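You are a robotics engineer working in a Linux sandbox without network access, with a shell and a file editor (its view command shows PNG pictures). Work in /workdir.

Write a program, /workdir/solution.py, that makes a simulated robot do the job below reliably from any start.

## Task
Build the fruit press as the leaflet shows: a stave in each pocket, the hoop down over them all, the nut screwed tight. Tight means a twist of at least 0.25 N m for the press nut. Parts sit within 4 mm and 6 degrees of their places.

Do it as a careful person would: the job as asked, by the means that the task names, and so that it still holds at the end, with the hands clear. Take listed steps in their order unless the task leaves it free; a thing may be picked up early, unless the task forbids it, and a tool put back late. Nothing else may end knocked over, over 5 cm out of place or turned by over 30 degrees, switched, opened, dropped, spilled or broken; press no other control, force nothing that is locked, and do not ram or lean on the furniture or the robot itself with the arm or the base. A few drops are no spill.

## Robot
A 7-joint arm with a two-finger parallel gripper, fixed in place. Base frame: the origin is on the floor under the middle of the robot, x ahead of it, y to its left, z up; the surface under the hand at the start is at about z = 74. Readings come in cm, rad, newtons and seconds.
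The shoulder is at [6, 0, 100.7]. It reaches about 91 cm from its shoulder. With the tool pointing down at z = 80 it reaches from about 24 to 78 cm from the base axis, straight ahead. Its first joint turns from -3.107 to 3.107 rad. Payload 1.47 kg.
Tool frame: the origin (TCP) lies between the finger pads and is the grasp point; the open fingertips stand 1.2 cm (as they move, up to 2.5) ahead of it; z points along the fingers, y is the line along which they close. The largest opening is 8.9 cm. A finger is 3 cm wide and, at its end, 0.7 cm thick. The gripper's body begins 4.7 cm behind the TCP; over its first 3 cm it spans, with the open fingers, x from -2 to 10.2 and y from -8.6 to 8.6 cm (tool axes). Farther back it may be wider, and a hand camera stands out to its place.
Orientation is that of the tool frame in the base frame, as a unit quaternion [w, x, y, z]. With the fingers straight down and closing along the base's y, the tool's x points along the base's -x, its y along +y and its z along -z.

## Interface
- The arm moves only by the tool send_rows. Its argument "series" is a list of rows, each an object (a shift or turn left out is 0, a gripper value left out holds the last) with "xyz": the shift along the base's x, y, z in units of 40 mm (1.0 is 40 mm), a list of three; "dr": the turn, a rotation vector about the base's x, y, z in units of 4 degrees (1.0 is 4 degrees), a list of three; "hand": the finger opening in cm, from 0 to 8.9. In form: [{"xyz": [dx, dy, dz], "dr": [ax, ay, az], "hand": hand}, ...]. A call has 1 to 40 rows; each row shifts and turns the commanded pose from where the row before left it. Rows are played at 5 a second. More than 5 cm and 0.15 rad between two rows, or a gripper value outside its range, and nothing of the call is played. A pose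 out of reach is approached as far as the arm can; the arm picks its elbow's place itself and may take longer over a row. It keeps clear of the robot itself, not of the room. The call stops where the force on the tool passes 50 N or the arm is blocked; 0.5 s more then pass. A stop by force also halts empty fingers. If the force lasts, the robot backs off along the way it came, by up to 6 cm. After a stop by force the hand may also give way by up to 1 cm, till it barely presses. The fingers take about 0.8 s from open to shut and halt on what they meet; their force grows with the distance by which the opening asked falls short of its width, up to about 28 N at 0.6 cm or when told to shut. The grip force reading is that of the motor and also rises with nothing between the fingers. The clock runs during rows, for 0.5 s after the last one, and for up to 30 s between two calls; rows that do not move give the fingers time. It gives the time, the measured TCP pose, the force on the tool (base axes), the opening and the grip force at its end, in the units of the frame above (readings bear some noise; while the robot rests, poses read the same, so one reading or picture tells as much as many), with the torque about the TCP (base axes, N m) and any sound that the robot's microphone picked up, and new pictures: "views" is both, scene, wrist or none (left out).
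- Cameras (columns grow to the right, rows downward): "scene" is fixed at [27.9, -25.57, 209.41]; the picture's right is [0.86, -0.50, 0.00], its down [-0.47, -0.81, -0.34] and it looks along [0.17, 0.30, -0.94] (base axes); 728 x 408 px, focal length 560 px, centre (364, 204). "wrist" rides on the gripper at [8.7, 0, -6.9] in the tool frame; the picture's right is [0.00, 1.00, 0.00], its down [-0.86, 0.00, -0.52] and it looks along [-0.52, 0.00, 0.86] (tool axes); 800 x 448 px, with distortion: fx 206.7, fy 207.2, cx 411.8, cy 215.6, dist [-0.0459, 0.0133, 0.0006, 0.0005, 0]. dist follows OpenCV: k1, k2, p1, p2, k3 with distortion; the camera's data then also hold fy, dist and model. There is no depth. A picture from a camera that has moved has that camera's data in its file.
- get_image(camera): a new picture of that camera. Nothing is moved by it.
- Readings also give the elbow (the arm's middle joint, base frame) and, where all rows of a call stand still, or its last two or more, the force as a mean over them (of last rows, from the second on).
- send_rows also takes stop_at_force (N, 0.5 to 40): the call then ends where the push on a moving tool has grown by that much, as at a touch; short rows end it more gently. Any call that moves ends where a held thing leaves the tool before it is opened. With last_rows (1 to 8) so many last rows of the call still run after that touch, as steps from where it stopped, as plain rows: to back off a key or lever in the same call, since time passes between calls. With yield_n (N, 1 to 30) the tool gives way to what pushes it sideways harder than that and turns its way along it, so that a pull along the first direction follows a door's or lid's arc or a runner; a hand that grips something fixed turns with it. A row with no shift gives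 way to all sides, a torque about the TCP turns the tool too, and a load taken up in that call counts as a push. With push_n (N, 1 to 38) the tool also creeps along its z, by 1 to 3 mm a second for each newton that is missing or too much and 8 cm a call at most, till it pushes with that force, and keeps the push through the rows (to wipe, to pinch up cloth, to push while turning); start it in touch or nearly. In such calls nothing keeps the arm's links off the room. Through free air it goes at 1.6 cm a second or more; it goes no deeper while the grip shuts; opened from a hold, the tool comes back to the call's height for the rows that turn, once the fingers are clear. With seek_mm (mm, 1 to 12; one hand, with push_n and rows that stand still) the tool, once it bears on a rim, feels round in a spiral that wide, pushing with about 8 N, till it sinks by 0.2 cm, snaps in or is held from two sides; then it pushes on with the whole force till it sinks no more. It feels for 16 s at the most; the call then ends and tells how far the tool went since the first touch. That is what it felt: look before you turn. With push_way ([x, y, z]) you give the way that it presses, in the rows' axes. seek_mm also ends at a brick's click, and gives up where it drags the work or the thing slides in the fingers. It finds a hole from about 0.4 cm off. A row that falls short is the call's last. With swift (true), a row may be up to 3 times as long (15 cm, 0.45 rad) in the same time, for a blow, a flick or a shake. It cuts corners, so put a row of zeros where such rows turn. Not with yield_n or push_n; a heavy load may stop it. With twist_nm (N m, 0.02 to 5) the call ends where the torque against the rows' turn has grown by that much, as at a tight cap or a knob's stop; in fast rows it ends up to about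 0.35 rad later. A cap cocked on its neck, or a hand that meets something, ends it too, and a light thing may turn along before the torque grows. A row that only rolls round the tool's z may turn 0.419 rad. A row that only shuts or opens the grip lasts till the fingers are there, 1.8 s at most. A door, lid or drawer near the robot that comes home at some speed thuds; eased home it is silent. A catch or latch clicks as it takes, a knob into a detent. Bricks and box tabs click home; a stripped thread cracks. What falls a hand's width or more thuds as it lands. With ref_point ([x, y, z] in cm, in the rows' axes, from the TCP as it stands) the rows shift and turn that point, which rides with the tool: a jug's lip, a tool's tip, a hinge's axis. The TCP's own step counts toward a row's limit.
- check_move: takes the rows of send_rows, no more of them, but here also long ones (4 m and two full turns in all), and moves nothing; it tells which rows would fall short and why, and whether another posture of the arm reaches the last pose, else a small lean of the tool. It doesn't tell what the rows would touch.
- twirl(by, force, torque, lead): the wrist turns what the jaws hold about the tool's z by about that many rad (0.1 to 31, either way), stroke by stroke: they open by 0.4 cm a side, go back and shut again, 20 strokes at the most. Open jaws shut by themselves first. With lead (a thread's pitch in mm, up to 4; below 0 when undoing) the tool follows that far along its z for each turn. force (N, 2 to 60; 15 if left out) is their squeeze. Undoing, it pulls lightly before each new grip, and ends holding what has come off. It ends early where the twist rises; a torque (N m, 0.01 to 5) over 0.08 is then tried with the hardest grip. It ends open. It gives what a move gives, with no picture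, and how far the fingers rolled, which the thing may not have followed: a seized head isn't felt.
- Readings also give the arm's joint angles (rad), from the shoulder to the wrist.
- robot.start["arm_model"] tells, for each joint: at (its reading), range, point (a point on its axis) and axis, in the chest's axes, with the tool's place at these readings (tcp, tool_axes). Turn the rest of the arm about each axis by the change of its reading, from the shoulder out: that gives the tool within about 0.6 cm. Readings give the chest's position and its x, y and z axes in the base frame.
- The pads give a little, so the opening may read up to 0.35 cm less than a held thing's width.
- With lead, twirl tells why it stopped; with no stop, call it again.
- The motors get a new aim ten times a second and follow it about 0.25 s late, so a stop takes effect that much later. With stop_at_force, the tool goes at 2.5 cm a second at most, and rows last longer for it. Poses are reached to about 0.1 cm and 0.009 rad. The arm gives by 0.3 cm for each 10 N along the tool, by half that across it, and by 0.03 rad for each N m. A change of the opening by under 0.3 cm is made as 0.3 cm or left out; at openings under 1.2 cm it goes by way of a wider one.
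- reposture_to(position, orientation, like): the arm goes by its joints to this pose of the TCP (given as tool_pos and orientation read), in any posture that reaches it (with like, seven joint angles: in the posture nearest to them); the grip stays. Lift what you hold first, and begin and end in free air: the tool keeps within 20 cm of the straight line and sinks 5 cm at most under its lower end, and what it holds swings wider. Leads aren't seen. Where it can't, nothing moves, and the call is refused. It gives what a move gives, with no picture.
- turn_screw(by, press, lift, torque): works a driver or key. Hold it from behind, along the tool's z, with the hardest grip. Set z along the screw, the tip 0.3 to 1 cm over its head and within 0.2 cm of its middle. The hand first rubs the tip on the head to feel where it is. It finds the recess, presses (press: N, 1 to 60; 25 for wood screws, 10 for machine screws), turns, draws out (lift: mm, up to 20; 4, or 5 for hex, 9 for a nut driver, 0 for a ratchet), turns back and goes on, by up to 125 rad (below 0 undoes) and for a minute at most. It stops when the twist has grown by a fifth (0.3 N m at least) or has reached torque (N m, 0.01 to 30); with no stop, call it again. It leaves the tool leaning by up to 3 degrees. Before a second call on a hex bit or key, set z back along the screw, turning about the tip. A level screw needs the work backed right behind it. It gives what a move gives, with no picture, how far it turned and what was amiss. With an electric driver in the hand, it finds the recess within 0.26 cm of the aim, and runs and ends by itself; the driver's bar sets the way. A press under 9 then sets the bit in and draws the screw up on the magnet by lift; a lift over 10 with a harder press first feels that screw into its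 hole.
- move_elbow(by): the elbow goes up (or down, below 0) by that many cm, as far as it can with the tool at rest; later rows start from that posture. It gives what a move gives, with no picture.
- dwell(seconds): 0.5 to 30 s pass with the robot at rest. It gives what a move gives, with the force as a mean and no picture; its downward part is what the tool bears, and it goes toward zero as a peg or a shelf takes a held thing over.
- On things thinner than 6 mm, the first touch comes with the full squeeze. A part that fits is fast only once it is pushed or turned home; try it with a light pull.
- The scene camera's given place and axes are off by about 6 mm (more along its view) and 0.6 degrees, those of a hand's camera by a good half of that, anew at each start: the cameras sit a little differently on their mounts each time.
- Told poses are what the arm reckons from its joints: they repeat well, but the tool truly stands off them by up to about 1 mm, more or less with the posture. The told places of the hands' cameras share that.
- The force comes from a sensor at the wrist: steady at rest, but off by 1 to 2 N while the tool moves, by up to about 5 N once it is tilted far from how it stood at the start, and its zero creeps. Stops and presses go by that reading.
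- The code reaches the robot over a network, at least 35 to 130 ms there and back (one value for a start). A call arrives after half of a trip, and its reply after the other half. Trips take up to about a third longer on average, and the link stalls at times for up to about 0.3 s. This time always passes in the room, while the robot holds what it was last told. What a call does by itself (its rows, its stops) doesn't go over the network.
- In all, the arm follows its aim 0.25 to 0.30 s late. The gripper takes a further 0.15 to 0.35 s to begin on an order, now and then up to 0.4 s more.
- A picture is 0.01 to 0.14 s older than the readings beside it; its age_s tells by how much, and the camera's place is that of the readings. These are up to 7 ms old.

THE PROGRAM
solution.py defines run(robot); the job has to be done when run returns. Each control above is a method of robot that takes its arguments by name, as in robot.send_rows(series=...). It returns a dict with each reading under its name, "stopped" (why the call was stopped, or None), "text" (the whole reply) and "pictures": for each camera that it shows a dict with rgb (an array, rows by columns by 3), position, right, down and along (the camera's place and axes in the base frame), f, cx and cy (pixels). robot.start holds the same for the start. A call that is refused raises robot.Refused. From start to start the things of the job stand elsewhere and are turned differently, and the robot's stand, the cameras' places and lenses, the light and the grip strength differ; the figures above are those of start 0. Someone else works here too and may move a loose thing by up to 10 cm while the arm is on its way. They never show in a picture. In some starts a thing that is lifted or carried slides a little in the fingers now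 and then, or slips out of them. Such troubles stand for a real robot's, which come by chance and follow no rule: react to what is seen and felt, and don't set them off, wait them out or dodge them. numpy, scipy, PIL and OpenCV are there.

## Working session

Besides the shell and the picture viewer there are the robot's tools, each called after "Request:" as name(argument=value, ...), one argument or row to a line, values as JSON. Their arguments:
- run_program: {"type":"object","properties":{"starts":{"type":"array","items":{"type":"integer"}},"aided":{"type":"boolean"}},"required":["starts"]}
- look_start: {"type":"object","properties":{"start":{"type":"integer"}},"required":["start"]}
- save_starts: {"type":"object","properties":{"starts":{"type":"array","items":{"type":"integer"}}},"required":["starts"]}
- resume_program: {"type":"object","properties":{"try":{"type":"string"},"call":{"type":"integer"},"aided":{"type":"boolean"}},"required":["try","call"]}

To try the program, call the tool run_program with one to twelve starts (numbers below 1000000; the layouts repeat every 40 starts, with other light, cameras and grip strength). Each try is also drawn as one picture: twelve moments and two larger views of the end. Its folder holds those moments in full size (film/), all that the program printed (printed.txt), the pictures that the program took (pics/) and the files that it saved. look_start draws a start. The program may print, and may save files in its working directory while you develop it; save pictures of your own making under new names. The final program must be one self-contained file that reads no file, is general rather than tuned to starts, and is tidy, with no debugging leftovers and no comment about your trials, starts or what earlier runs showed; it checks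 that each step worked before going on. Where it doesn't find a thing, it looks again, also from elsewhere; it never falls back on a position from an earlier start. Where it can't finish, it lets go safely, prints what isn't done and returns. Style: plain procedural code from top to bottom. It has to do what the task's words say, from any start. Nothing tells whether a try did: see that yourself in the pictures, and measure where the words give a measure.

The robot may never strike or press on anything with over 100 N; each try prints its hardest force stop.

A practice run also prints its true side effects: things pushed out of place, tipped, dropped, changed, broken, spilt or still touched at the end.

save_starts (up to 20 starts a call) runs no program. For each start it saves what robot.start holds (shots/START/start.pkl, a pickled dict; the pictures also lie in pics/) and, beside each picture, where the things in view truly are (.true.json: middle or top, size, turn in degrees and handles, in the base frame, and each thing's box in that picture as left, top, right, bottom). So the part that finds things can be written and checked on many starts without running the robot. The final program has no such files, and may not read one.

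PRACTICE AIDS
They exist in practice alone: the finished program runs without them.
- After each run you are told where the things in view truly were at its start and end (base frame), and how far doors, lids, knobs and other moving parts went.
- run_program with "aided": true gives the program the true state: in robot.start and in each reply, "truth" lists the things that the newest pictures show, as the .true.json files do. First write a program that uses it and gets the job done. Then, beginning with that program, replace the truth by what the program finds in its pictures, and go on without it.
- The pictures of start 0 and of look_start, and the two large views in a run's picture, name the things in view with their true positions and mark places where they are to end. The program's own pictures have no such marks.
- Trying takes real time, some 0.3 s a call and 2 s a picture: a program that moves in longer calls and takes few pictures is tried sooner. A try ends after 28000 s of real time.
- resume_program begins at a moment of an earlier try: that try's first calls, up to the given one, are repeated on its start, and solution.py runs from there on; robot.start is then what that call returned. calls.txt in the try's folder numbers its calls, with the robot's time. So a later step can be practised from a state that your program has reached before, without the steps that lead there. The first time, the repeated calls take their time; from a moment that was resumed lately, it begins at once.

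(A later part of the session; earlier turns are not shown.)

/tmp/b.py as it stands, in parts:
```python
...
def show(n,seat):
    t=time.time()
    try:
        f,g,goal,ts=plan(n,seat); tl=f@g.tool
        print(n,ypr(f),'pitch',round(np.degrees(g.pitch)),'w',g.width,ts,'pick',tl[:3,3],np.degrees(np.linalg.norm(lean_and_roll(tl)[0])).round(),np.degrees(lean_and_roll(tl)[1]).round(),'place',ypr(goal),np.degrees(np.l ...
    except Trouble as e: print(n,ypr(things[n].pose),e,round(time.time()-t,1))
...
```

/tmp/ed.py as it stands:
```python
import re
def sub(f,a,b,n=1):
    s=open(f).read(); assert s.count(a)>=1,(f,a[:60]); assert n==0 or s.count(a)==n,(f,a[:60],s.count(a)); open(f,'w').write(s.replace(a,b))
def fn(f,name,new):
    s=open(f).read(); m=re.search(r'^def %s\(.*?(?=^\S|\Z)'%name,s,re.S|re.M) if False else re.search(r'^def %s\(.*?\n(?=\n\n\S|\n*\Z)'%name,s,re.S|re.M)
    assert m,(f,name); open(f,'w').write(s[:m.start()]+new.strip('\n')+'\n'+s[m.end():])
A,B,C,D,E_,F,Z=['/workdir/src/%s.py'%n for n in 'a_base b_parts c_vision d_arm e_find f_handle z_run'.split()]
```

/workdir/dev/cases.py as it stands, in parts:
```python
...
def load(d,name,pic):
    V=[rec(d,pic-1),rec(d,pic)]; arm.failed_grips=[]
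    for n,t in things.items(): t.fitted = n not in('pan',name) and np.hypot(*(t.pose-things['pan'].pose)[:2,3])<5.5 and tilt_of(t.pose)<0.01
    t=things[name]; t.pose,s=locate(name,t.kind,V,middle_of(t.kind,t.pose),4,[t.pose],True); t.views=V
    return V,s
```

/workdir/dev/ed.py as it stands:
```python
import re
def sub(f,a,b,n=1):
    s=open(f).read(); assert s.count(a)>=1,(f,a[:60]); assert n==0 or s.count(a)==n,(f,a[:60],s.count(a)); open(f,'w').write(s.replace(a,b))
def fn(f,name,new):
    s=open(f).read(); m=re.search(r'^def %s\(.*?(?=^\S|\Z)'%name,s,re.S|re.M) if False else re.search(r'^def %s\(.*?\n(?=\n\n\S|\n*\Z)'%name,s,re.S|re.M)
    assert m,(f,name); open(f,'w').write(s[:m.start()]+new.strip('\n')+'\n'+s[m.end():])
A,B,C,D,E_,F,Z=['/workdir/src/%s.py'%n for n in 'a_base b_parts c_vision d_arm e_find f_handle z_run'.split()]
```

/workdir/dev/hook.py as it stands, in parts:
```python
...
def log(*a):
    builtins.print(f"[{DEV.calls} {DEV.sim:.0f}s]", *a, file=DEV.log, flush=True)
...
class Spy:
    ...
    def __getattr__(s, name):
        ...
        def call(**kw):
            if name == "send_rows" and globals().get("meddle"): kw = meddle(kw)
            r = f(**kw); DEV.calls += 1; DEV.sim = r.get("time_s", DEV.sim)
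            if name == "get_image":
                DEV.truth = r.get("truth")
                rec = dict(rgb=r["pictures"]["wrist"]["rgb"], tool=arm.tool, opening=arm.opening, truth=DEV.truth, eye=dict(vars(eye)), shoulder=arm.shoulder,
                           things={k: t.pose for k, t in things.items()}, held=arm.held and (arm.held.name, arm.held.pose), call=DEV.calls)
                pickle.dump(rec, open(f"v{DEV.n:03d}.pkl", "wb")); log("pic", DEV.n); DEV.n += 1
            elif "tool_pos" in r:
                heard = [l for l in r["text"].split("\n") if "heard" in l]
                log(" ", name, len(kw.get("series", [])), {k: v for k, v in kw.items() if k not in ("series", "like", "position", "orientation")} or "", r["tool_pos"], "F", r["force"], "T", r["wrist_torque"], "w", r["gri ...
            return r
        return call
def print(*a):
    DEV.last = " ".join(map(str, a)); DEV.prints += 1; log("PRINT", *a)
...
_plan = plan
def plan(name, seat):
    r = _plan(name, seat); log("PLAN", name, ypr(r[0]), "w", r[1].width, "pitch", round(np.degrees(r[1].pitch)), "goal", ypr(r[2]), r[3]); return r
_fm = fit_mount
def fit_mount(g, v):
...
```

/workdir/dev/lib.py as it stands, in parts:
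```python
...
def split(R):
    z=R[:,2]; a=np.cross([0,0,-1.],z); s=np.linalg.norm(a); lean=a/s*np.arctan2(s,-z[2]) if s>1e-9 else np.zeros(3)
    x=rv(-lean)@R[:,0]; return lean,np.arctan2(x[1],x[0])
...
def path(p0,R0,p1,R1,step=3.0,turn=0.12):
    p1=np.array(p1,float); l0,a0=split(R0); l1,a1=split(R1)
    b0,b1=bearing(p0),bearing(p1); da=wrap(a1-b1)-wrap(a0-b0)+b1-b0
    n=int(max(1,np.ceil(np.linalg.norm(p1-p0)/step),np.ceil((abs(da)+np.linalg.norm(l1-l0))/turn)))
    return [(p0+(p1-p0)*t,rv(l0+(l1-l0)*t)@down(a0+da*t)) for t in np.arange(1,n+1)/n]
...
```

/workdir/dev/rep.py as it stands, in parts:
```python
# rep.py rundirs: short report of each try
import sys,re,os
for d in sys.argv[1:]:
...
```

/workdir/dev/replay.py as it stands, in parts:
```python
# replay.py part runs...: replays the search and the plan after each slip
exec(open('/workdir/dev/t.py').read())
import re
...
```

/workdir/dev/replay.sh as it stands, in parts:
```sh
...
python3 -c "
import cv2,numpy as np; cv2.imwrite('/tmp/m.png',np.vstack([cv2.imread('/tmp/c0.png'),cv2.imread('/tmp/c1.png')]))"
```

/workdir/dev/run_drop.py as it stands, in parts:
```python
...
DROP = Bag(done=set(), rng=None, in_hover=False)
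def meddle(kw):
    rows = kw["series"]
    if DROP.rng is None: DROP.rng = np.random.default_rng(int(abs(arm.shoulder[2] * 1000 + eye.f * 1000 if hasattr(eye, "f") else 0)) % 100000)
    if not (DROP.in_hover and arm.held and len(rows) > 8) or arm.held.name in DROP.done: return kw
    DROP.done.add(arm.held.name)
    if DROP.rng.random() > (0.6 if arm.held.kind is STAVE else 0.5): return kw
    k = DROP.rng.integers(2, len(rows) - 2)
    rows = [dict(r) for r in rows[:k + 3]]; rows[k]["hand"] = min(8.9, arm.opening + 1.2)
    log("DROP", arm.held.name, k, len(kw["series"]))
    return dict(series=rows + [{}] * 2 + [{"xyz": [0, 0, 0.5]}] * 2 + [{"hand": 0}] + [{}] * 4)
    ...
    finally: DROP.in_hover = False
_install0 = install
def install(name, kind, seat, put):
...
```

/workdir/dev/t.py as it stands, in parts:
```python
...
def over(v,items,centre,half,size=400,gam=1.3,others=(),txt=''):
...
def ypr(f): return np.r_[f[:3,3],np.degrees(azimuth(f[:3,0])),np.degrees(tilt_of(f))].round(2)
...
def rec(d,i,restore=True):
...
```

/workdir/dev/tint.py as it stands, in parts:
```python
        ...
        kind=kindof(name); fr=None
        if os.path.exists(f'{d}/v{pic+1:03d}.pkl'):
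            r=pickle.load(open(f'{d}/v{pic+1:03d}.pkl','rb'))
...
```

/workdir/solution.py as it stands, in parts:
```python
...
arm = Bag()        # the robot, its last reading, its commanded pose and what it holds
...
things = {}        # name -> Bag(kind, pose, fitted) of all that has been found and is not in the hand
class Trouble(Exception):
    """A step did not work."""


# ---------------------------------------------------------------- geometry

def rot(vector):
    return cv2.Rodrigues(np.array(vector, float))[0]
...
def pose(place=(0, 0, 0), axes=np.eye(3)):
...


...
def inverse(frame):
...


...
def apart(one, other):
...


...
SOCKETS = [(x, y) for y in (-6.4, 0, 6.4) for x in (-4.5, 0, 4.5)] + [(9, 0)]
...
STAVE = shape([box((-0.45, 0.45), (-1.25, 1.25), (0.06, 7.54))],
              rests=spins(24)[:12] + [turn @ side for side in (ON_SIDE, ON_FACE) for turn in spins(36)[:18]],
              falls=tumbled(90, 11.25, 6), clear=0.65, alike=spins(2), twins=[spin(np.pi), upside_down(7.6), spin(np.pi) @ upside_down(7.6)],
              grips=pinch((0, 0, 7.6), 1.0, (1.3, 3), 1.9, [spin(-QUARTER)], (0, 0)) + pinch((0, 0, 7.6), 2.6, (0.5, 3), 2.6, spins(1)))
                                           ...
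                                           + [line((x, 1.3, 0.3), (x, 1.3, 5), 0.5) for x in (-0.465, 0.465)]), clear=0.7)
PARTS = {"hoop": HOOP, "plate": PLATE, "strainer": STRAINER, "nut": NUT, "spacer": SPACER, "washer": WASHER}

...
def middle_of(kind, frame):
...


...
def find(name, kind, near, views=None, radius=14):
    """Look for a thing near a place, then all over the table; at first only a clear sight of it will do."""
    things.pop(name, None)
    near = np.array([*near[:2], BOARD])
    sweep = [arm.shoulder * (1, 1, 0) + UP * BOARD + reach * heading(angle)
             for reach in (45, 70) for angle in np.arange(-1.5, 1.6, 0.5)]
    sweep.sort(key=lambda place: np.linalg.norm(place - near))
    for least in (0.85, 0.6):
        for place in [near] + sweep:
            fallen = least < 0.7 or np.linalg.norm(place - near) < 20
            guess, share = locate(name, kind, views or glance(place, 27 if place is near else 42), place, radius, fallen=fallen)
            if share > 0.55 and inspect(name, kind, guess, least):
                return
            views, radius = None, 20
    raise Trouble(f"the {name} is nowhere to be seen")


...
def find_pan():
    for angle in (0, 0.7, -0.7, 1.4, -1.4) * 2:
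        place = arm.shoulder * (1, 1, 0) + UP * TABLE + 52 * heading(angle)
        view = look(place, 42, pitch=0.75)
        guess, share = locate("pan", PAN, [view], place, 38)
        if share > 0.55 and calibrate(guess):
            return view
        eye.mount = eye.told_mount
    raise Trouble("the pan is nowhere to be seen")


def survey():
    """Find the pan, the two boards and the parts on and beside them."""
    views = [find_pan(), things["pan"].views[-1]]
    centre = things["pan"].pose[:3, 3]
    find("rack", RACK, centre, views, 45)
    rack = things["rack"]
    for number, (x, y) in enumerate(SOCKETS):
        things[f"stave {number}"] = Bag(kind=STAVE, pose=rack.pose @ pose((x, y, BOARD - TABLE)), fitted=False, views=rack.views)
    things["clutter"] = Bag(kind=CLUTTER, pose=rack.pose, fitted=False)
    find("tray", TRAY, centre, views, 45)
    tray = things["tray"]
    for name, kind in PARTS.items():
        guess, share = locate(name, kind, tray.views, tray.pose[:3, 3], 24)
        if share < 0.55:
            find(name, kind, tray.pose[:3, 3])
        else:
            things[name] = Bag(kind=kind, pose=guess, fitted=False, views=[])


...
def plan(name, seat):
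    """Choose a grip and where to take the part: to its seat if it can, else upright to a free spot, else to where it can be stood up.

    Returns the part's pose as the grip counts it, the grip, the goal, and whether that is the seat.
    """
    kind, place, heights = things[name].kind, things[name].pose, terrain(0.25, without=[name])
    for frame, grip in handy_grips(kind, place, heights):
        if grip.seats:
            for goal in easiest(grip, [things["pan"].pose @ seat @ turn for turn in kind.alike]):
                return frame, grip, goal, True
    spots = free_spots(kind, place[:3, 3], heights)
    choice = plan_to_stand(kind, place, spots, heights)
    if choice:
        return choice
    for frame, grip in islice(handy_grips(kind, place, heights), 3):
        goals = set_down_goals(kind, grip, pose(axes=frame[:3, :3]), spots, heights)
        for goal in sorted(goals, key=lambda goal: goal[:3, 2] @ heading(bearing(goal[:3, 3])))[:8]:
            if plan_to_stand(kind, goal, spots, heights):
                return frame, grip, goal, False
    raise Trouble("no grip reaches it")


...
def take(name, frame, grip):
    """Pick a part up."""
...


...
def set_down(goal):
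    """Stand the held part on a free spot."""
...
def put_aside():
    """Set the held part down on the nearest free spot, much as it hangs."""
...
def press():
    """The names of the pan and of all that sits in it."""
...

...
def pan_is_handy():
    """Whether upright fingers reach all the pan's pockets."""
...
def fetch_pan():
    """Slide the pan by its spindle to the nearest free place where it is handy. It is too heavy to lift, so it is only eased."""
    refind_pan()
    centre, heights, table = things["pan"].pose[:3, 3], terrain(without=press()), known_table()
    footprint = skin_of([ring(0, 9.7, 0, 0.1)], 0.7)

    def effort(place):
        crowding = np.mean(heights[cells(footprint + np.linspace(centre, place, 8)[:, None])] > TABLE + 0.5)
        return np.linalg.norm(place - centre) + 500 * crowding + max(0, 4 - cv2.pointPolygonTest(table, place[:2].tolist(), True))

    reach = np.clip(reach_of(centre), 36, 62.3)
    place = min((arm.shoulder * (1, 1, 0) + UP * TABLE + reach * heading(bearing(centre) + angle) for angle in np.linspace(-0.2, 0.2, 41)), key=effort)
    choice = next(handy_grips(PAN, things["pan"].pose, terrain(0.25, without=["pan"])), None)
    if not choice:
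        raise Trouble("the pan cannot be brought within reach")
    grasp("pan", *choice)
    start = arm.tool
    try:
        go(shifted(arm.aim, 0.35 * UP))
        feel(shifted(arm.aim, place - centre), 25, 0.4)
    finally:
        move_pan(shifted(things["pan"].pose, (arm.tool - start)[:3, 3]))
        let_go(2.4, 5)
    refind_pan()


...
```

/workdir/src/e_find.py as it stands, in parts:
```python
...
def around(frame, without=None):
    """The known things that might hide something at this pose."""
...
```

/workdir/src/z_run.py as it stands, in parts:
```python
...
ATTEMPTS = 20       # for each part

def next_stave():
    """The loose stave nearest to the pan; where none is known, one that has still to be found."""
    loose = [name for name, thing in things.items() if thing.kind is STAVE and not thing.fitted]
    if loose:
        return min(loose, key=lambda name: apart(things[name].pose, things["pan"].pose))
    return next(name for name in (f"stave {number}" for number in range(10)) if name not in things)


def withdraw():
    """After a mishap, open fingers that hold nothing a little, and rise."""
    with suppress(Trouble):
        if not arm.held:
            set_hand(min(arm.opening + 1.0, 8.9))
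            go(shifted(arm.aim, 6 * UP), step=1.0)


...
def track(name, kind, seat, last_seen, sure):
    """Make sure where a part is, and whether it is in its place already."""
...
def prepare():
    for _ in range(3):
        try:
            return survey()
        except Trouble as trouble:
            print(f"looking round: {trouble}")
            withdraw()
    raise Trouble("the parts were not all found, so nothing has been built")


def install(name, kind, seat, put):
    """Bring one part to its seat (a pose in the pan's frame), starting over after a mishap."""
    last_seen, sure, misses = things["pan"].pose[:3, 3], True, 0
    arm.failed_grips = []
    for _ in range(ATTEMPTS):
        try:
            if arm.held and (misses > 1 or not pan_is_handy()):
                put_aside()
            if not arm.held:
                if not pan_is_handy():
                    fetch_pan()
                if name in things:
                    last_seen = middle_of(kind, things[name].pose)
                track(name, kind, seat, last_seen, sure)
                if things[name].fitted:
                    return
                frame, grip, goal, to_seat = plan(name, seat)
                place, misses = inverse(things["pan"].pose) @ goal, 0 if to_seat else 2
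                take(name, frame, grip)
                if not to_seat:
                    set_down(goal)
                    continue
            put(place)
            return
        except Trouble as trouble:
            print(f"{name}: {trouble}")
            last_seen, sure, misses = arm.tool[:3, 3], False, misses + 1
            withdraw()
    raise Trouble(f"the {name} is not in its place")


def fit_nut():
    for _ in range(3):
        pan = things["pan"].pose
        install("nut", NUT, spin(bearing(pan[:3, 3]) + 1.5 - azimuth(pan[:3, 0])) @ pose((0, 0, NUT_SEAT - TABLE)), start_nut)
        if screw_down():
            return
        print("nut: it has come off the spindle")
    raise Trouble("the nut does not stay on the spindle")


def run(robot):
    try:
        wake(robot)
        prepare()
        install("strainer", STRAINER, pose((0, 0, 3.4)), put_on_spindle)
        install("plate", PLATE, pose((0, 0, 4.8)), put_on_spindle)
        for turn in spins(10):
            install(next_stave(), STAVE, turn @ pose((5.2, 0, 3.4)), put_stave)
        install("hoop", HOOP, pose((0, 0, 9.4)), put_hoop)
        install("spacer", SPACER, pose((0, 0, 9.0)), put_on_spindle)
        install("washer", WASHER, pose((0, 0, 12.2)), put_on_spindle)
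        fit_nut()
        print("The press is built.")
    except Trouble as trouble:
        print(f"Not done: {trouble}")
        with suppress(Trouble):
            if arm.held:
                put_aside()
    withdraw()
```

```bash
cd /workdir; cat > /tmp/a.py <<'E'
import glob,pickle,numpy as np
for d in sorted(glob.glob('/workdir/runs/0*')):
    fs=sorted(glob.glob(d+'/v*.pkl'))
    if not fs: continue
    first={}; out={}
    for f in fs[:16]+fs[16::6]:
        try: r=pickle.load(open(f,'rb'))
        except Exception: continue
        if not isinstance(r,dict): continue
        for t in r.get('truth') or []:
            n=t['name']; c=np.array(t.get('centre') or t.get('top'))
            if n not in first: first[n]=c
            dd=np.linalg.norm(c-first[n]); i=int(f[-7:-4])
            if dd>0.5 and n not in out and ('board' in n or 'pan' in n or (i<14 )): out[n]=(i,round(float(dd),1))
    if out: print(d[-11:],out)
print(list(first))
E
python3 /tmp/a.py
```

```text
/014_start6 {'stave': (0, 4.5)}
/014_start9 {'stave': (0, 4.5)}
015_start14 {'stave': (0, 4.5)}
/015_start2 {'stave': (0, 4.6)}
/015_start9 {'stave': (0, 4.5)}
/016_start9 {'stave': (0, 3.2)}
017_start21 {'stave': (0, 4.4)}
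/017_start3 {'stave': (0, 4.5)}
017_start30 {'stave': (0, 4.5)}
/017_start4 {'stave': (0, 4.5)}
/017_start6 {'stave': (0, 4.5), 'press pan': (1, 9.8)}
/017_start8 {'stave': (0, 4.6), 'press pan': (1, 7.3)}
019_start27 {'stave': (0, 4.5), 'press pan': (58, 0.6)}
/019_start3 {'stave': (0, 4.5)}
019_start30 {'stave': (0, 4.5)}
/019_start4 {'stave': (0, 4.5)}
/019_start6 {'stave': (0, 4.5)}
/019_start8 {'stave': (0, 4.6), 'press pan': (40, 9.2)}
020_start27 {'stave': (0, 4.5), 'press pan': (1, 3.4)}
021_start12 {'stave': (0, 4.5)}
021_start24 {'stave': (0, 4.5)}
021_start27 {'stave': (0, 4.5), 'press pan': (22, 5.2)}
021_start32 {'stave': (0, 6.4)}
021_start36 {'stave': (0, 4.5)}
/021_start4 {'stave': (0, 4.5)}
['press pan', 'stave', 'basket hoop', 'strainer disc', 'pressing plate', 'spacer block', 'thrust washer', 'press nut']
```

```bash
cd /workdir; cat > /tmp/e1.py <<'E'
exec(open('/workdir/dev/ed.py').read())
sub(A,'''    """A step did not work."""
''','''    """A step did not work."""


class Missing(Exception):
    """A thing was looked for everywhere and not found."""
''')
sub(E_,'raise Trouble(f"the {name} is nowhere','raise Missing(f"the {name} is nowhere')
sub(E_,'raise Trouble("the pan is nowhere','raise Missing("the pan is nowhere')
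sub(F,'''    if not choice:
        raise Trouble("no grip reaches it")
    return choice''','''    return choice''')
sub(F,'''the grip, the goal, and whether that is the seat.''','''the grip, the goal, and whether that is the seat; None where no grip will do.''')
s=open(Z).read(); i=s.index('def next_stave'); j=s.index('def withdraw'); open(Z,'w').write(s[:i]+s[j:])
fn(Z,'install','''
def install(name, kind, seat, put):
    """Bring one part to its seat (a pose in the pan's frame), starting over after a mishap."""
    last_seen, sure, misses, stuck = things["pan"].pose[:3, 3], True, 0, 0
    arm.failed_grips = []
    for _ in range(ATTEMPTS):
        try:
            if arm.held and (misses > 1 or arm.held.name != name or not pan_is_handy()):
                put_aside()
            if not arm.held:
                if not pan_is_handy():
                    fetch_pan()
                if name in things:
                    last_seen = middle_of(kind, things[name].pose)
                track(name, kind, seat, last_seen, sure)
                if things[name].fitted:
                    return
                choice = plan(name, seat)
                if not choice:
                    stuck += 1
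                    raise Trouble("no grip reaches it")
                frame, grip, goal, to_seat = choice
                place, misses = inverse(things["pan"].pose) @ goal, 0 if to_seat else 2
                take(name, frame, grip)
                if not to_seat:
                    set_down(goal)
                    continue
            put(place)
            return
        except Trouble as trouble:
            print(f"{name}: {trouble}")
            last_seen, sure, misses = arm.tool[:3, 3], False, misses + 1
            withdraw()
            if stuck > 2:
                break
    raise Trouble(f"the {name} is not in its place")


def fill_pocket(seat):
    """Put the loose stave that is nearest to the pan into a pocket; if that fails, the next one."""
    names = [name for name in STAVES if name not in press()]
    names.sort(key=lambda name: apart(things[name].pose, things["pan"].pose) if name in things else 0)
    for name in names[:3]:
        with suppress(Trouble):
            return install(name, STAVE, seat, put_stave)
    raise Trouble("a pocket is still without its stave")
''')
sub(Z,'''            install(next_stave(), STAVE, turn @ pose((5.2, 0, 3.4)), put_stave)''','''            fill_pocket(turn @ pose((5.2, 0, 3.4)))''')
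sub(Z,'''    except Trouble as trouble:
        print(f"Not done: {trouble}")''','''    except (Trouble, Missing) as trouble:
        print(f"Not done: {trouble}. On the pan so far: {', '.join(press()[1:]) or 'nothing'}.")''')
sub(B,'''PARTS = {''','''STAVES = [f"stave {number}" for number in range(10)]
PARTS = {''')
sub(E_,'''    for number, (x, y) in enumerate(SOCKETS):
        things[f"stave {number}"] =''','''    for name, (x, y) in zip(STAVES, SOCKETS):
        things[name] =''')
s=open('/workdir/dev/hook.py').read()
s=s.replace('r = _plan(name, seat); log(','r = _plan(name, seat)\n    if r: log(').replace('r[3]); return r','r[3])\n    return r'); open('/workdir/dev/hook.py','w').write(s)
s=open('/workdir/dev/run_drop.py').read(); s=s[:s.index('_install0')]
s=s.replace("k = DROP.rng.integers(2, len(rows) - 2)","k = DROP.rng.integers(2, min(len(rows) - 2, 27))").replace("(0.6 if arm.held.kind is STAVE else 0.5)","(0.45 if arm.held.kind is STAVE else 0.5)").replace("% 100000","% 100000 + 1")
open('/workdir/dev/run_drop.py','w').write(s)
E
python3 /tmp/e1.py; dev/build.sh dev/run_drop.py; python3 -m pyflakes solution.py 2>&1 | head; cat src/z_run.py | sed -n 1,50p
```

```text
python3.13: No module named pyflakes
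# ---------------------------------------------------------------- the job

ATTEMPTS = 20       # for each part


def withdraw():
    """After a mishap, open fingers that hold nothing a little, and rise."""
    with suppress(Trouble):
        if not arm.held:
            set_hand(min(arm.opening + 1.0, 8.9))
            go(shifted(arm.aim, 6 * UP), step=1.0)


def found_on_press(name, kind, seat):
    """Look, and if need be feel, whether a part that was lost over the pan has dropped into it."""
    centre = things["pan"].pose[:3, 3]
    if not pan_is_there(look(centre + 4 * UP, 30, pitch=0.3), 0.7):
        refind_pan()
    if not inspect(name, kind, things["pan"].pose @ seat, 0.85) and kind in (SPACER, WASHER) and pan_is_handy():
        with suppress(Trouble):
            travel(over_spindle(0, TABLE + SPINDLE_TOP + 3))
            touch(name, kind, seat)
    return name in things


def track(name, kind, seat, last_seen, sure):
    """Make sure where a part is, and whether it is in its place already."""
    if name in things and not (sure and things[name].views):
        inspect(name, kind, things[name].pose)
    if name not in things and not (np.hypot(*(last_seen - things["pan"].pose[:3, 3])[:2]) < 10 and found_on_press(name, kind, seat)):
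        find(name, kind, last_seen)
    offset = middle_of(kind, things[name].pose) - middle_of(kind, things["pan"].pose @ seat)
    if kind is not NUT and np.linalg.norm(offset) < 0.35 and abs(things[name].pose[2, 2]) > 0.995:
        things[name].fitted = True


def prepare():
    for _ in range(3):
        try:
            return survey()
        except Trouble as trouble:
            print(f"looking round: {trouble}")
            withdraw()
    raise Trouble("the parts were not all found, so nothing has been built")


def install(name, kind, seat, put):
    """Bring one part to its seat (a pose in the pan's frame), starting over after a mishap."""
    last_seen, sure, misses, stuck = things["pan"].pose[:3, 3], True, 0, 0
```

Request:
run_program(
  starts=[0,2,9,14,33,34],
  aided=true,
)

```text
start 0: the program ran to its end; ended at 1646 s after 722 calls; force stops 0; side effects: none; picture: runs/022_start0/film.png
truly, at the start (base frame, cm): press pan middle [60.1, 16.9, 81.3], turned -39.0 degrees; stave middle [19.6, 30.7, 78.8], turned 42.0 degrees; stave middle [22.9, 33.7, 78.8], turned 42.0 degrees; stave middle [26.2, 36.8, 78.8], turned 42.0 degrees; stave middle [23.9, 26.0, 78.8], turned 42.0 degrees; stave middle [27.2, 29.0, 78.8], turned 42.0 degrees; stave middle [30.5, 32.0, 78.8], turned 42.0 degrees; stave middle [28.1, 21.2, 78.8], turned 42.0 degrees; stave middle [31.5, 24.3, 78.8], turned 42.0 degrees; stave middle [34.8, 27.3, 78.8], turned 42.0 degrees; stave middle [33.9, 35.0, 78.8], turned 42.0 degrees; basket hoop middle [78.4, 3.4, 75.9], turned -41.0 degrees; strainer disc middle [66.7, -3.0, 75.7], turned -41.0 degrees; pressing plate middle [78.5, -15.1, 77.1], turned 139.0 degrees; spacer block middle [58.1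, -10.8, 76.6], turned -163.0 degrees; thrust washer middle [63.8, -13.3, 75.4], turned -41.0 degrees
truly, at the end (base frame, cm): press pan middle [60.1, 16.9, 81.3], turned -39.0 degrees; stave middle [61.9, 12.5, 81.2], turned -75.0 degrees; stave middle [58.8, 12.6, 81.2], turned -111.0 degrees; stave middle [56.3, 14.7, 81.2], turned -147.0 degrees; stave middle [55.5, 17.8, 81.2], turned 177.0 degrees; stave middle [56.6, 20.8, 81.2], turned -39.0 degrees; stave middle [65.8, 17.2, 81.2], turned -3.0 degrees; stave middle [64.7, 14.2, 81.2], turned -39.0 degrees; stave middle [65.0, 20.3, 81.2], turned -147.0 degrees; basket hoop middle [60.6, 17.4, 84.3], turned -39.0 degrees; pressing plate middle [60.6, 17.5, 80.9], turned -174.0 degrees; spacer block middle [60.7, 17.5, 84.6], turned -151.0 degrees; thrust washer middle [60.6, 17.5, 86.6], turned -5.0 degrees; press nut middle [60.6, 17.5, 88.2], turned 83.0 degrees; press leaflet middle [71.3, 43.2, 87.3], turned -38.0 degrees; press parts board middle [74.0, -4.6, 74.5], turned -41.0 degrees
The press is built. | prints 7 sim 1646.0 calls 722 pics 119 real 1747

start 2: the program ran to its end; ended at 1650 s after 710 calls; force stops 0; side effects: none; picture: runs/022_start2/film.png
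truly, at the start (base frame, cm): press pan middle [49.1, 12.7, 81.3], turned 31.0 degrees; stave middle [28.1, 32.4, 78.8], turned 46.0 degrees; stave middle [31.3, 35.7, 78.8], turned 46.0 degrees; stave middle [34.4, 38.9, 78.8], turned 46.0 degrees; stave middle [32.7, 28.0, 78.8], turned 46.0 degrees; stave middle [35.9, 31.2, 78.8], turned 46.0 degrees; stave middle [39.0, 34.4, 78.8], turned 46.0 degrees; stave middle [37.3, 23.5, 78.8], turned 46.0 degrees; stave middle [40.4, 26.7, 78.8], turned 46.0 degrees; stave middle [43.6, 29.9, 78.8], turned 46.0 degrees; stave middle [42.2, 37.6, 78.8], turned 46.0 degrees; basket hoop middle [87.4, -0.9, 75.9], turned 145.0 degrees; strainer disc middle [73.9, 9.5, 75.7], turned 10.0 degrees; pressing plate middle [77.4, -11.5, 77.1], turned -46.0 degrees; spacer block middle [57.6, -11.4, 76.2], turned -21.0 degrees; thrust washer middle [65.2, -12.8, 75.4], turned -46.0 degrees
truly, at the end (base frame, cm): press pan middle [49.2, 12.0, 81.3], turned 33.0 degrees; stave middle [46.9, 7.8, 81.2], turned -111.0 degrees; stave middle [50.1, 7.6, 81.2], turned -75.0 degrees; stave middle [52.8, 9.4, 81.2], turned -39.0 degrees; stave middle [44.7, 16.0, 81.2], turned -39.0 degrees; stave middle [38.7, 10.5, 74.5], turned 115.0 degrees; stave middle [43.6, 12.9, 81.2], turned -3.0 degrees; stave middle [53.1, 15.5, 81.2], turned 33.0 degrees; stave middle [50.6, 17.5, 81.2], turned -111.0 degrees; stave middle [47.4, 17.7, 81.2], turned 105.0 degrees; stave middle [44.4, 9.9, 81.2], turned -147.0 degrees; basket hoop middle [87.4, -0.9, 75.9], turned 145.0 degrees; pressing plate middle [48.7, 12.7, 80.9], turned -27.0 degrees; spacer block middle [57.6, -11.4, 76.2], turned -21.0 degrees; thrust washer middle [65.2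, -12.8, 75.4], turned -46.0 degrees; press nut middle [69.6, -24.1, 75.6], turned -92.0 degrees
Not done: a pocket is still without its stave. On the pan so far: strainer, plate, stave 0, stave 1, stave 2, stave 3, stave 5, stave 9, stave 6, stave 7, stave 8. | prints 41 sim 1650.2 calls 710 pics 145 real 1594

start 9: the program ran to its end; ended at 1766 s after 826 calls; force stops 0; side effects: none; picture: runs/022_start9/film.png
truly, at the start (base frame, cm): press pan middle [54.6, 30.3, 81.3], turned -133.0 degrees; stave middle [21.9, 49.5, 78.8], turned 35.0 degrees; stave middle [25.6, 52.1, 78.8], turned 35.0 degrees; stave middle [29.3, 54.7, 78.8], turned 35.0 degrees; stave middle [25.6, 44.3, 78.8], turned 35.0 degrees; stave middle [29.3, 46.9, 78.8], turned 35.0 degrees; stave middle [33.0, 49.5, 78.8], turned 35.0 degrees; stave middle [29.3, 39.0, 78.8], turned 35.0 degrees; stave middle [33.0, 41.6, 78.8], turned 35.0 degrees; stave middle [36.7, 44.2, 78.8], turned 35.0 degrees; stave middle [36.7, 52.0, 78.8], turned 35.0 degrees; basket hoop middle [81.2, 18.1, 75.9], turned -46.0 degrees; strainer disc middle [68.9, 12.5, 75.7], turned -46.0 degrees; pressing plate middle [77.4, 3.8, 77.1], turned -46.0 degrees; spacer block middle [58.2, 11.4, 76.2], turned 67.0 degrees; thrust washer middle [87.7, 6.5, 75.4], turned 137.0 degrees
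truly, at the end (base frame, cm): press pan middle [54.6, 30.3, 81.3], turned -133.0 degrees; stave middle [50.1, 28.7, 81.2], turned 11.0 degrees; stave middle [50.5, 31.9, 81.2], turned 155.0 degrees; stave middle [52.6, 34.3, 81.2], turned -61.0 degrees; stave middle [55.9, 34.9, 81.2], turned 83.0 degrees; stave middle [57.7, 25.2, 81.2], turned -61.0 degrees; stave middle [54.6, 24.7, 81.2], turned -97.0 degrees; stave middle [51.7, 26.0, 81.2], turned -133.0 degrees; stave middle [59.8, 27.6, 81.2], turned 155.0 degrees; basket hoop middle [55.1, 29.9, 84.3], turned 51.0 degrees; pressing plate middle [55.1, 29.7, 80.9], turned -33.0 degrees; spacer block middle [55.2, 29.8, 84.6], turned 137.0 degrees; thrust washer middle [55.1, 29.8, 86.6], turned -105.0 degrees; press nut middle [55.2, 29.7, 88.2], turned 97.0 degrees; press leaflet middle [78.2, 55.4, 87.3], turned -43.0 degrees; press parts board middle [76.1, 10.3, 74.5], turned -46.0 degrees
The press is built. | prints 9 sim 1765.5 calls 826 pics 147 real 1915

start 14: the program ran to its end; ended at 1683 s after 780 calls; force stops 0; side effects: none; picture: runs/022_start14/film.png
truly, at the start (base frame, cm): press pan middle [49.5, -26.0, 81.3], turned 78.0 degrees; stave middle [33.1, 8.4, 78.8], turned -1.0 degrees; stave middle [37.6, 8.3, 78.8], turned -1.0 degrees; stave middle [42.1, 8.2, 78.8], turned -1.0 degrees; stave middle [33.0, 2.0, 78.8], turned -1.0 degrees; stave middle [37.5, 1.9, 78.8], turned -1.0 degrees; stave middle [42.0, 1.8, 78.8], turned -1.0 degrees; stave middle [32.9, -4.4, 78.8], turned -1.0 degrees; stave middle [37.4, -4.5, 78.8], turned -1.0 degrees; stave middle [41.9, -4.6, 78.8], turned -1.0 degrees; stave middle [46.5, 1.7, 78.8], turned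 -1.0 degrees; basket hoop middle [54.7, -50.2, 75.9], turned -87.0 degrees; strainer disc middle [41.9, -46.2, 75.7], turned -87.0 degrees; pressing plate middle [41.3, -64.5, 77.1], turned 162.0 degrees; spacer block middle [31.6, -39.9, 76.2], turned -84.0 degrees; thrust washer middle [31.7, -47.0, 75.4], turned -100.0 degrees
truly, at the end (base frame, cm): press pan middle [49.6, -26.0, 81.3], turned 77.0 degrees; stave middle [52.7, -22.4, 81.2], turned -139.0 degrees; stave middle [53.9, -25.3, 81.2], turned 5.0 degrees; stave middle [53.2, -28.5, 81.2], turned 149.0 degrees; stave middle [50.9, -30.6, 81.2], turned 113.0 degrees; stave middle [47.7, -30.9, 81.2], turned -103.0 degrees; stave middle [44.9, -29.3, 81.2], turned -139.0 degrees; stave middle [44.3, -23.2, 81.2], turned -31.0 degrees; stave middle [46.7, -21.1, 81.2], turned 113.0 degrees; stave middle [49.9, -20.7, 81.2], turned 77.0 degrees; stave middle [43.6, -26.3, 81.2], turned -175.0 degrees; basket hoop middle [48.8, -25.9, 84.3], turned -103.0 degrees; pressing plate middle [48.8, -25.8, 80.9], turned -156.0 degrees; spacer block middle [48.8, -25.8, 84.6], turned -25.0 degrees; thrust washer middle [48.8, -25.8, 86.6], turned -70.0 degrees; press nut middle [48.8, -25.8, 88.2], turned 32.0 degrees
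The press is built. | prints 9 sim 1682.6 calls 778 pics 124 real 1676

start 33: the program ran to its end; ended at 1762 s after 832 calls; force stops 0; side effects: none; picture: runs/022_start33/film.png
truly, at the start (base frame, cm): press pan middle [46.5, -26.3, 81.3], turned 179.0 degrees; stave middle [39.3, 9.8, 78.8], turned -25.0 degrees; stave middle [43.4, 8.0, 78.8], turned -25.0 degrees; stave middle [47.5, 6.1, 78.8], turned -25.0 degrees; stave middle [36.6, 4.0, 78.8], turned -25.0 degrees; stave middle [40.7, 2.2, 78.8], turned -25.0 degrees; stave middle [44.8, 0.3, 78.8], turned -25.0 degrees; stave middle [33.9, -1.8, 78.8], turned -25.0 degrees; stave middle [38.0, -3.7, 78.8], turned -25.0 degrees; stave middle [42.1, -5.5, 78.8], turned -25.0 degrees; stave middle [48.9, -1.6, 78.8], turned -25.0 degrees; basket hoop middle [54.7, -53.2, 75.9], turned -91.0 degrees; strainer disc middle [40.9, -44.2, 75.7], turned -39.0 degrees; pressing plate middle [40.7, -66.7, 77.1], turned 177.0 degrees; spacer block middle [40.9, -56.5, 76.6], turned 17.0 degrees; thrust washer middle [29.1, -46.1, 75.3], turned -93.0 degrees
truly, at the end (base frame, cm): press pan middle [46.4, -26.3, 81.3], turned 179.0 degrees; stave middle [48.2, -22.1, 81.2], turned -109.0 degrees; stave middle [47.7, -4.7, 75.5], turned -52.0 degrees; stave middle [44.2, -16.3, 74.5], turned 13.0 degrees; stave middle [50.7, -24.1, 81.2], turned -145.0 degrees; stave middle [51.6, -27.2, 81.2], turned 179.0 degrees; stave middle [47.9, -32.0, 81.2], turned -73.0 degrees; stave middle [50.5, -30.2, 81.2], turned -37.0 degrees; stave middle [42.1, -30.0, 81.2], turned 35.0 degrees; stave middle [41.2, -27.0, 81.2], turned 179.0 degrees; stave middle [44.7, -32.0, 81.2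], turned -109.0 degrees; basket hoop middle [54.7, -53.2, 75.9], turned -91.0 degrees; pressing plate middle [46.4, -27.0, 80.9], turned -157.0 degrees; spacer block middle [40.9, -56.5, 76.6], turned 17.0 degrees; thrust washer middle [29.1, -46.1, 75.3], turned -93.0 degrees; press nut middle [27.3, -65.1, 75.6], turned -52.0 degrees
Not done: a pocket is still without its stave. On the pan so far: strainer, plate, stave 2, stave 1, stave 9, stave 5, stave 0, stave 4, stave 3, stave 6. | prints 39 sim 1761.5 calls 832 pics 164 real 1521

start 34: the program ran to its end; ended at 1638 s after 687 calls; force stops 0; side effects: none; picture: runs/022_start34/film.png
truly, at the start (base frame, cm): press pan middle [53.6, 25.5, 81.3], turned -111.0 degrees; stave middle [25.5, 44.5, 78.8], turned 46.0 degrees; stave middle [28.6, 47.8, 78.8], turned 46.0 degrees; stave middle [31.8, 51.0, 78.8], turned 46.0 degrees; stave middle [30.1, 40.1, 78.8], turned 46.0 degrees; stave middle [33.2, 43.3, 78.8], turned 46.0 degrees; stave middle [36.4, 46.6, 78.8], turned 46.0 degrees; stave middle [34.7, 35.6, 78.8], turned 46.0 degrees; stave middle [37.8, 38.9, 78.8], turned 46.0 degrees; stave middle [41.0, 42.1, 78.8], turned 46.0 degrees; stave middle [39.5, 49.8, 78.8], turned 46.0 degrees; basket hoop middle [84.2, 14.1, 75.9], turned 137.0 degrees; strainer disc middle [70.4, 7.2, 75.7], turned -44.0 degrees; pressing plate middle [79.1, -1.4, 77.1], turned -44.0 degrees; spacer block middle [61.2, 3.6, 76.6], turned -93.0 degrees; thrust washer middle [88.3, -0.1, 75.4], turned -46.0 degrees
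truly, at the end (base frame, cm): press pan middle [53.6, 25.5, 81.3], turned -111.0 degrees; stave middle [49.2, 25.4, 81.2], turned 177.0 degrees; stave middle [50.4, 28.4, 81.2], turned -39.0 degrees; stave middle [37.6, 40.9, 77.1], turned -104.0 degrees; stave middle [56.3, 30.0, 81.2], turned -111.0 degrees; stave middle [59.6, 24.9, 81.2], turned -3.0 degrees; stave middle [58.8, 28.0, 81.2], turned -147.0 degrees; stave middle [58.4, 21.9, 81.2], turned -39.0 degrees; stave middle [52.5, 20.3, 81.2], turned -111.0 degrees; stave middle [55.7, 20.2, 81.2], turned -75.0 degrees; stave middle [53.0, 30.2, 81.2], turned 105.0 degrees; basket hoop middle [84.2, 14.1, 75.9], turned 137.0 degrees; pressing plate middle [54.4, 25.2, 80.9], turned -21.0 degrees; spacer block middle [61.2, 3.6, 76.6], turned -93.0 degrees; thrust washer middle [88.3, -0.1, 75.4], turned -46.0 degrees; press nut middle [77.0, -12.4, 76.2], turned -60.0 degrees
Not done: a pocket is still without its stave. On the pan so far: strainer, plate, stave 1, stave 2, stave 0, stave 4, stave 5, stave 3, stave 9, stave 7, stave 6. | prints 18 sim 1638.0 calls 687 pics 134 real 1909
```

```bash
cd /workdir; python3 dev/rep.py runs/022_start* | grep == | cut -c1-520; for r in 0 2 9 14 33 34; do echo "== $r"; grep -E "PRINT" runs/022_start$r/log.txt | grep -v slipped | sed -E 's/ +/ /g' | cut -c1-80 | uniq -f2 -c | head -16; done
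```

```text
== 022_start0 {find}{find} str:iL pla:[P73]{find}iL 2:iL 1:iL 9:iL 0:[P183]{find}{set_}iL 5:iL 4:iL 3:[P283]{find}{set_}iL 8:iL 7:[P372]{find}{set_}iL 6:iL hoo:[P465]{find}iL spa:[P508]{find}iL was:iL nut:xttttttttttttT[P720] | j3 1.5 elb 24 rep 2
== 022_start14 {find}{find} str:iL pla:[P66]{find}iL 2:iL 1:iL 0:iL 9:[P171]{find}{set_}{set_}iL 5:iL 4:iL 3:[P297]{find}{set_}{set_}[P338]{put_}{set_}[P340]{put_}{set_}{set_}iL 8:iL 7:[P430]{find}{set_}iL 6:iL hoo:[P521]{find}iL spa:[P564]{find}iL was:iL nut:xttttttttttttT[P776] | j3 2.6 elb 19 rep 5
== 022_start2 {find}{find} str:iL pla:[P65]{find}[P90]iSS 0:iL 1:[P135]{find}[P153]{find}{set_}iL 2:iL 3:iL 4:[P267]{find}[P354]{find}[P357]{find}[P360]{find}[P363]{find}[P366]{find}[P369]{find}[P372]{find}[P375]{find}[P378]{find}[P381]{find}[P384]{find}[P387]{find}[P390]{find}[P393]{find}[P396]{find}[P399]{find}[P402]{find}[P405]{find}[P408] 5:[P423]{find}{set_}{set_}{refi}iL 4:{find}[P540][P546][P552] 9:iL 4:[P576][P583][P590] 6:iL 4:[P615][P622][P628] 7:iL 4:[P652][P660][P666] 8:iL 4:[P690][P700][P706][P708] | j
== 022_start33 {find}{find} str:iL pla:[P70]{find}iL 2:ixiL 1:[P137]{find}{set_}{set_}[P198]{find}{set_}iL 9:iL 5:[P278]{find}iL 0:iL 4:[P339]{find}{set_}[P382][P384]{put_}{set_}iL 3:[P432]{find}{set_}iL 8:[P495]{find}[P511][P523][P535][P548][P563][P575][P587][P599][P612][P628][P640][P652][P664][P677][P693][P705][P717][P729][P742] 7:[P753]{find}[P764][P770][P776] 6:iL 7:[P801][P808][P814] 8:[P816][P822][P828][P830] | j3 1.2 elb 29 rep 8
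== 022_start34 {find}{find} str:iL pla:[P95]{find}iL 1:iL 2:[P156]{find}iL 0:iL 4:[P222]{find}iL 5:iL 3:[P285]{find}{set_}<thud>{set_}{set_}xiL 9:[P394]{find}{set_}iL 7:[P456]{find}iL 8:[P496]{find}[P551][P566][P575][P579][P586][P592] 6:[P606]{find}{set_}iL 8:[P667][P675][P683][P685] | j3 1.7 elb 49 rep 6
== 022_start9 {find}{find} str:iL pla:[P63]{find}iL 2:iL 1:ixiL 0:iL 9:[P183]{find}{set_}{set_}iL 5:iL 4:iL 3:[P303]{find}[P314]{set_}iL 8:iL 7:[P390]{find}{set_}iL 6:iL hoo:[P486]{find}{refi}iL spa:[P549]{find}iL was:{refi}i{refi}{refi}[P633]{refi}xxxxiL nut:xttttttttttttT[P824] | j3 1.5 elb 25 rep 4
== 0
      1 [720 1642s] PRINT The press is built.
== 2
      1 [90 248s] PRINT plate: it has swung round in the fingers
      1 [153 365s] PRINT stave 1: the fingers missed it
     17 [354 862s] PRINT stave 4: the arm fell short
      1 [405 969s] PRINT stave 4: stopped in row 4: the arm was blocked (arm near the ro
      1 [408 972s] PRINT stave 4: the arm fell short
     15 [540 1296s] PRINT stave 4: no grip reaches it
      1 [708 1647s] PRINT Not done: a pocket is still without its stave. On the pan so f
== 9
      1 [314 742s] PRINT stave 3: no grip reaches it
      1 [633 1354s] PRINT washer: the arm fell short
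      1 [824 1762s] PRINT The press is built.
== 14
      2 [338 757s] PRINT stave 3: it found no way there; nothing moved
      1 [776 1679s] PRINT The press is built.
== 33
      2 [382 836s] PRINT stave 4: the arm fell short
     19 [511 1131s] PRINT stave 8: the fingers met something on the way to it
      6 [764 1635s] PRINT stave 7: no grip reaches it
      3 [816 1732s] PRINT stave 8: no grip reaches it
      1 [830 1758s] PRINT Not done: a pocket is still without its stave. On the pan so f
== 34
      1 [551 1309s] PRINT stave 8: the fingers missed it
      1 [566 1342s] PRINT stave 8: stopped in row 3: the arm was blocked (hand on someth
      1 [575 1356s] PRINT stave 8: no grip reaches it
      1 [579 1373s] PRINT stave 8: stopped in row 14: the arm was blocked; the commanded
      5 [586 1384s] PRINT stave 8: no grip reaches it
      1 [685 1635s] PRINT Not done: a pocket is still without its stave. On the pan so f
```

```bash
cd /workdir; F='s/ +/ /g; s/send_rows/sr/; s/ T \[[^]]*\]//; s/\[ /[/g; s/ \]/]/g'; echo "--- 2 stave 4"; awk '/^\[26[5-9] |^\[2[7-9][0-9] |^\[3[0-4][0-9] /' runs/022_start2/log.txt | grep -E "LOCATE|DROP" | sed -E "$F" | cut -c1-130 | head -12;  awk '/^\[35[1-7] /' runs/022_start2/log.txt | sed -E "$F" | cut -c1-170; echo "--- 9 washer"; awk '/^\[(59[0-9]|6[0-3][0-9]) /' runs/022_start9/log.txt | grep -E "STEP|PRINT|fit PAN|LOCATE" | sed -E "$F" | cut -c1-130 | head -30;  awk '/^\[63[1-3] /' runs/022_start9/log.txt | grep send_rows| sed -E "$F" | cut -c1-170
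```

```text
--- 2 stave 4
[266 578s] DROP stave 4 9 16
[274 596s] LOCATE stave 4 14 [40.27 7.08 74.5 22.16 90.] 1.17 3s truth off 0.06 tilt 90
[279 606s] LOCATE stave 4 4 [37.44 13.8 75.82 33.77 96.33] 0.82 8s truth off 0.94 tilt 90
[283 621s] LOCATE stave 4 20 [40.13 7.03 74.5 -102.05 90.] 1.1 6s truth off 0.15 tilt 90
[287 634s] LOCATE stave 4 4 [40.34 6.77 74.94 -140.35 79.33] 0.74 8s truth off 1.22 tilt 90
[291 649s] LOCATE stave 4 20 [40.14 7.03 74.5 -171.43 90.] 1.07 6s truth off 0.06 tilt 90
[295 662s] LOCATE stave 4 4 [37.35 13.83 75.47 29.72 93.6] 0.82 21s truth off 0.76 tilt 90
[299 679s] LOCATE stave 4 20 [33.22 40.79 76.17 144.12 72.8] 0.42 11s truth off 5.16 tilt 0
[303 692s] LOCATE stave 4 20 [88.28 20.28 74.17 166.76 3.82] 0.71 9s truth off 35.80 tilt 0
[308 708s] LOCATE stave 4 4 [89.87 20.81 74.3 174.3 21.23] 0.84 11s truth off 35.87 tilt 0
[313 726s] LOCATE stave 4 20 [59.09 -12.83 75.3 52.53 90.] 0.45 5s truth off 32.95 tilt 0
[317 738s] LOCATE stave 4 20 [93.87 14.42 73.99 119.82 0.] 0.3 5s truth off 40.94 tilt 0
[351 848s] sr 13 [11.04, 72.26, 106.68] F [-0.5, -0.4, 0.5] w 8.87 J [1.2 0.7 0.5 0.9 -0.4 1.2 0.2] 
[352 848s] pic 86
[352 848s] LOCATE stave 4 20 [2.12 42.74 74.88 -132.2 90.76] 0.43 8s truth off 31.74 tilt 0
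[353 856s] move_elbow 0 {'by': 10} [11.07, 72.31, 106.72] F [-0.6, -0.2, 0.3] w 8.87 J [1.4 0.7 0.2 0.9 -0.1 1.2 0.1] 
[354 862s] sr 40 [8.95, 4.58, 106.43] F [0.2, -0.4, 0.4] w 8.87 J [1.1 -1.3 0.1 2.5 -0. 2.1 1.6] 
[354 862s] PRINT stave 4: the arm fell short
[355 863s] sr 1 [8.97, 4.62, 106.44] F [0.3, -0.5, 0.4] w 8.87 J [1.1 -1.3 0.1 2.5 -0. 2.1 1.6] 
[356 865s] sr 9 [9.01, 4.67, 112.52] F [0.1, -0.4, 0.3] w 8.87 J [1. -1.2 0.1 2.3 -0.1 2.2 1.5] 
[356 865s] STEP find stave 4
[357 867s] sr 24 [6.11, 0.21, 106.74] F [-0.1, -0.4, 0.6] w 8.87 J [0.9 -1.6 0.1 2.5 -0. 2.2 1.8] 
[357 867s] PRINT stave 4: the arm fell short
--- 9 washer
[596 1275s] STEP hover 
[598 1281s] fit PAN 1 [55.16 29.76 74. -132.61 0.] -> [55.12 29.9 74. -132.77 0.] 0.62
[598 1281s] STEP refind_pan 
[602 1289s] LOCATE pan 16 [55.19 29.77 74. -134.31 0.02] 1.0 2s truth off 1.52 tilt 0
[610 1308s] fit PAN 3 [55.19 29.77 74. -134.31 0.02] -> [55.18 29.78 74. -132.05 0.01] 0.74
[612 1313s] fit PAN 1 [55.18 29.78 74. -132.05 0.] -> [55.13 29.86 74. -132.33 0.] 0.61
[612 1313s] STEP insert 
[617 1320s] fit PAN 1 [55.13 29.86 74. -132.33 0.] -> [55.07 30.04 74. -132.59 0.01] 0.46
[618 1322s] STEP hover 
[620 1324s] fit PAN 1 [55.13 29.86 74. -132.33 0.] -> [55.05 30.01 74. -132.61 0.01] 0.6
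[620 1324s] STEP refind_pan 
[624 1332s] LOCATE pan 16 [55.17 29.79 74. 2.8 0.01] 1.0 2s truth off 1.51 tilt 0
[630 1348s] fit PAN 3 [55.17 29.79 74. 2.8 0.01] -> [55.2 29.77 74. 4.14 0.03] 0.66
[632 1353s] fit PAN 1 [55.2 29.77 74. 4.14 0.01] -> [55.15 29.9 74. 4.51 0.01] 0.5
[632 1353s] STEP refind_pan 
[633 1354s] PRINT washer: the arm fell short
[633 1354s] STEP hover 
[635 1357s] fit PAN 1 [55.2 29.77 74. 4.14 0.01] -> [55.19 29.86 74. 4.42 0.01] 0.5
[635 1357s] STEP refind_pan 
[639 1368s] LOCATE pan 16 [55.16 29.78 74. 23.16 0.01] 0.95 2s truth off 1.51 tilt 0
[631 1353s] sr 17 [55.46, 29.59, 92.46] F [-0.5, 0.7, -0.1] w 3.28 J [0.3 1.2 0.4 0.4 0.1 2.1 -2.4] 
[633 1354s] sr 33 [54.94, 29.32, 92.52] F [-0.4, 0.5, 0.0] w 3.28 J [0.4 1.4 0.4 -0.1 -0. 2.3 -2.2] 
```

```bash
cd /workdir; cat > dev/show.py <<'E'
# show.py run:name:call ... -> /tmp/m.png : the last picture before that call with the thing's pose as known afterwards
exec(open('/workdir/dev/t.py').read())
import re,os
ims=[]
for a in sys.argv[1:]:
    run,name,call=a.split(':')[:3]; d='/workdir/runs/'+run; name=name.replace('_',' '); half=float((a.split(':')+[9])[3])
    pic=[int(l.split()[-1]) for l in open(d+'/log.txt') if ' pic ' in l and int(l[1:].split()[0])<=int(call)][-1]
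    if os.path.exists(f'{d}/v{pic+1:03d}.pkl'): rec(d,pic+1)
    if name not in things or not os.path.exists(f'{d}/v{pic+1:03d}.pkl'): rec(d,pic)
    v=rec(d,pic,False)
    t=things.get(name) or Bag(kind=v.held.kind,pose=v.tool@v.held.pose)
    print(a,'pic',pic,ypr(t.pose))
    ims.append(over(v,[(t.kind,t.pose)],middle_of(t.kind,t.pose),half,340,others=around(t.pose,name),txt=a))
ims+=[ims[0]*0]*(-len(ims)%4 if len(ims)>4 else 0)
cv2.imwrite('/tmp/m.png',np.vstack([np.hstack(ims[i:i+4]) for i in range(0,len(ims),4)]))
E
python3 dev/show.py 022_start2:stave_4:540 022_start2:stave_4:700 022_start33:stave_8:511 022_start33:stave_7:764 022_start34:stave_8:551 022_start34:stave_8:675 022_start2:plate:90 022_start9:stave_3:314
```

```text
022_start2:stave_4:540 pic 116 [40.37  6.93 74.5  44.98 90.  ]
022_start2:stave_4:700 pic 142 [40.36  6.96 74.5  29.6  90.  ]
022_start33:stave_8:511 pic 90 [ 40.91 -18.09  74.5   90.46  90.  ]
022_start33:stave_7:764 pic 149 [ 40.91 -18.11  74.5  -62.41  90.  ]
022_start34:stave_8:551 pic 110 [  88.85   34.73   74.1  -177.95   20.97]
022_start34:stave_8:675 pic 131 [ 92.23  36.51  74.39 -21.14  23.21]
022_start2:plate:90 pic 25 [48.6  13.27 89.46 76.22  0.49]
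022_start9:stave_3:314 pic 55 [33.23 50.33 77.35 -9.01 93.11]
```

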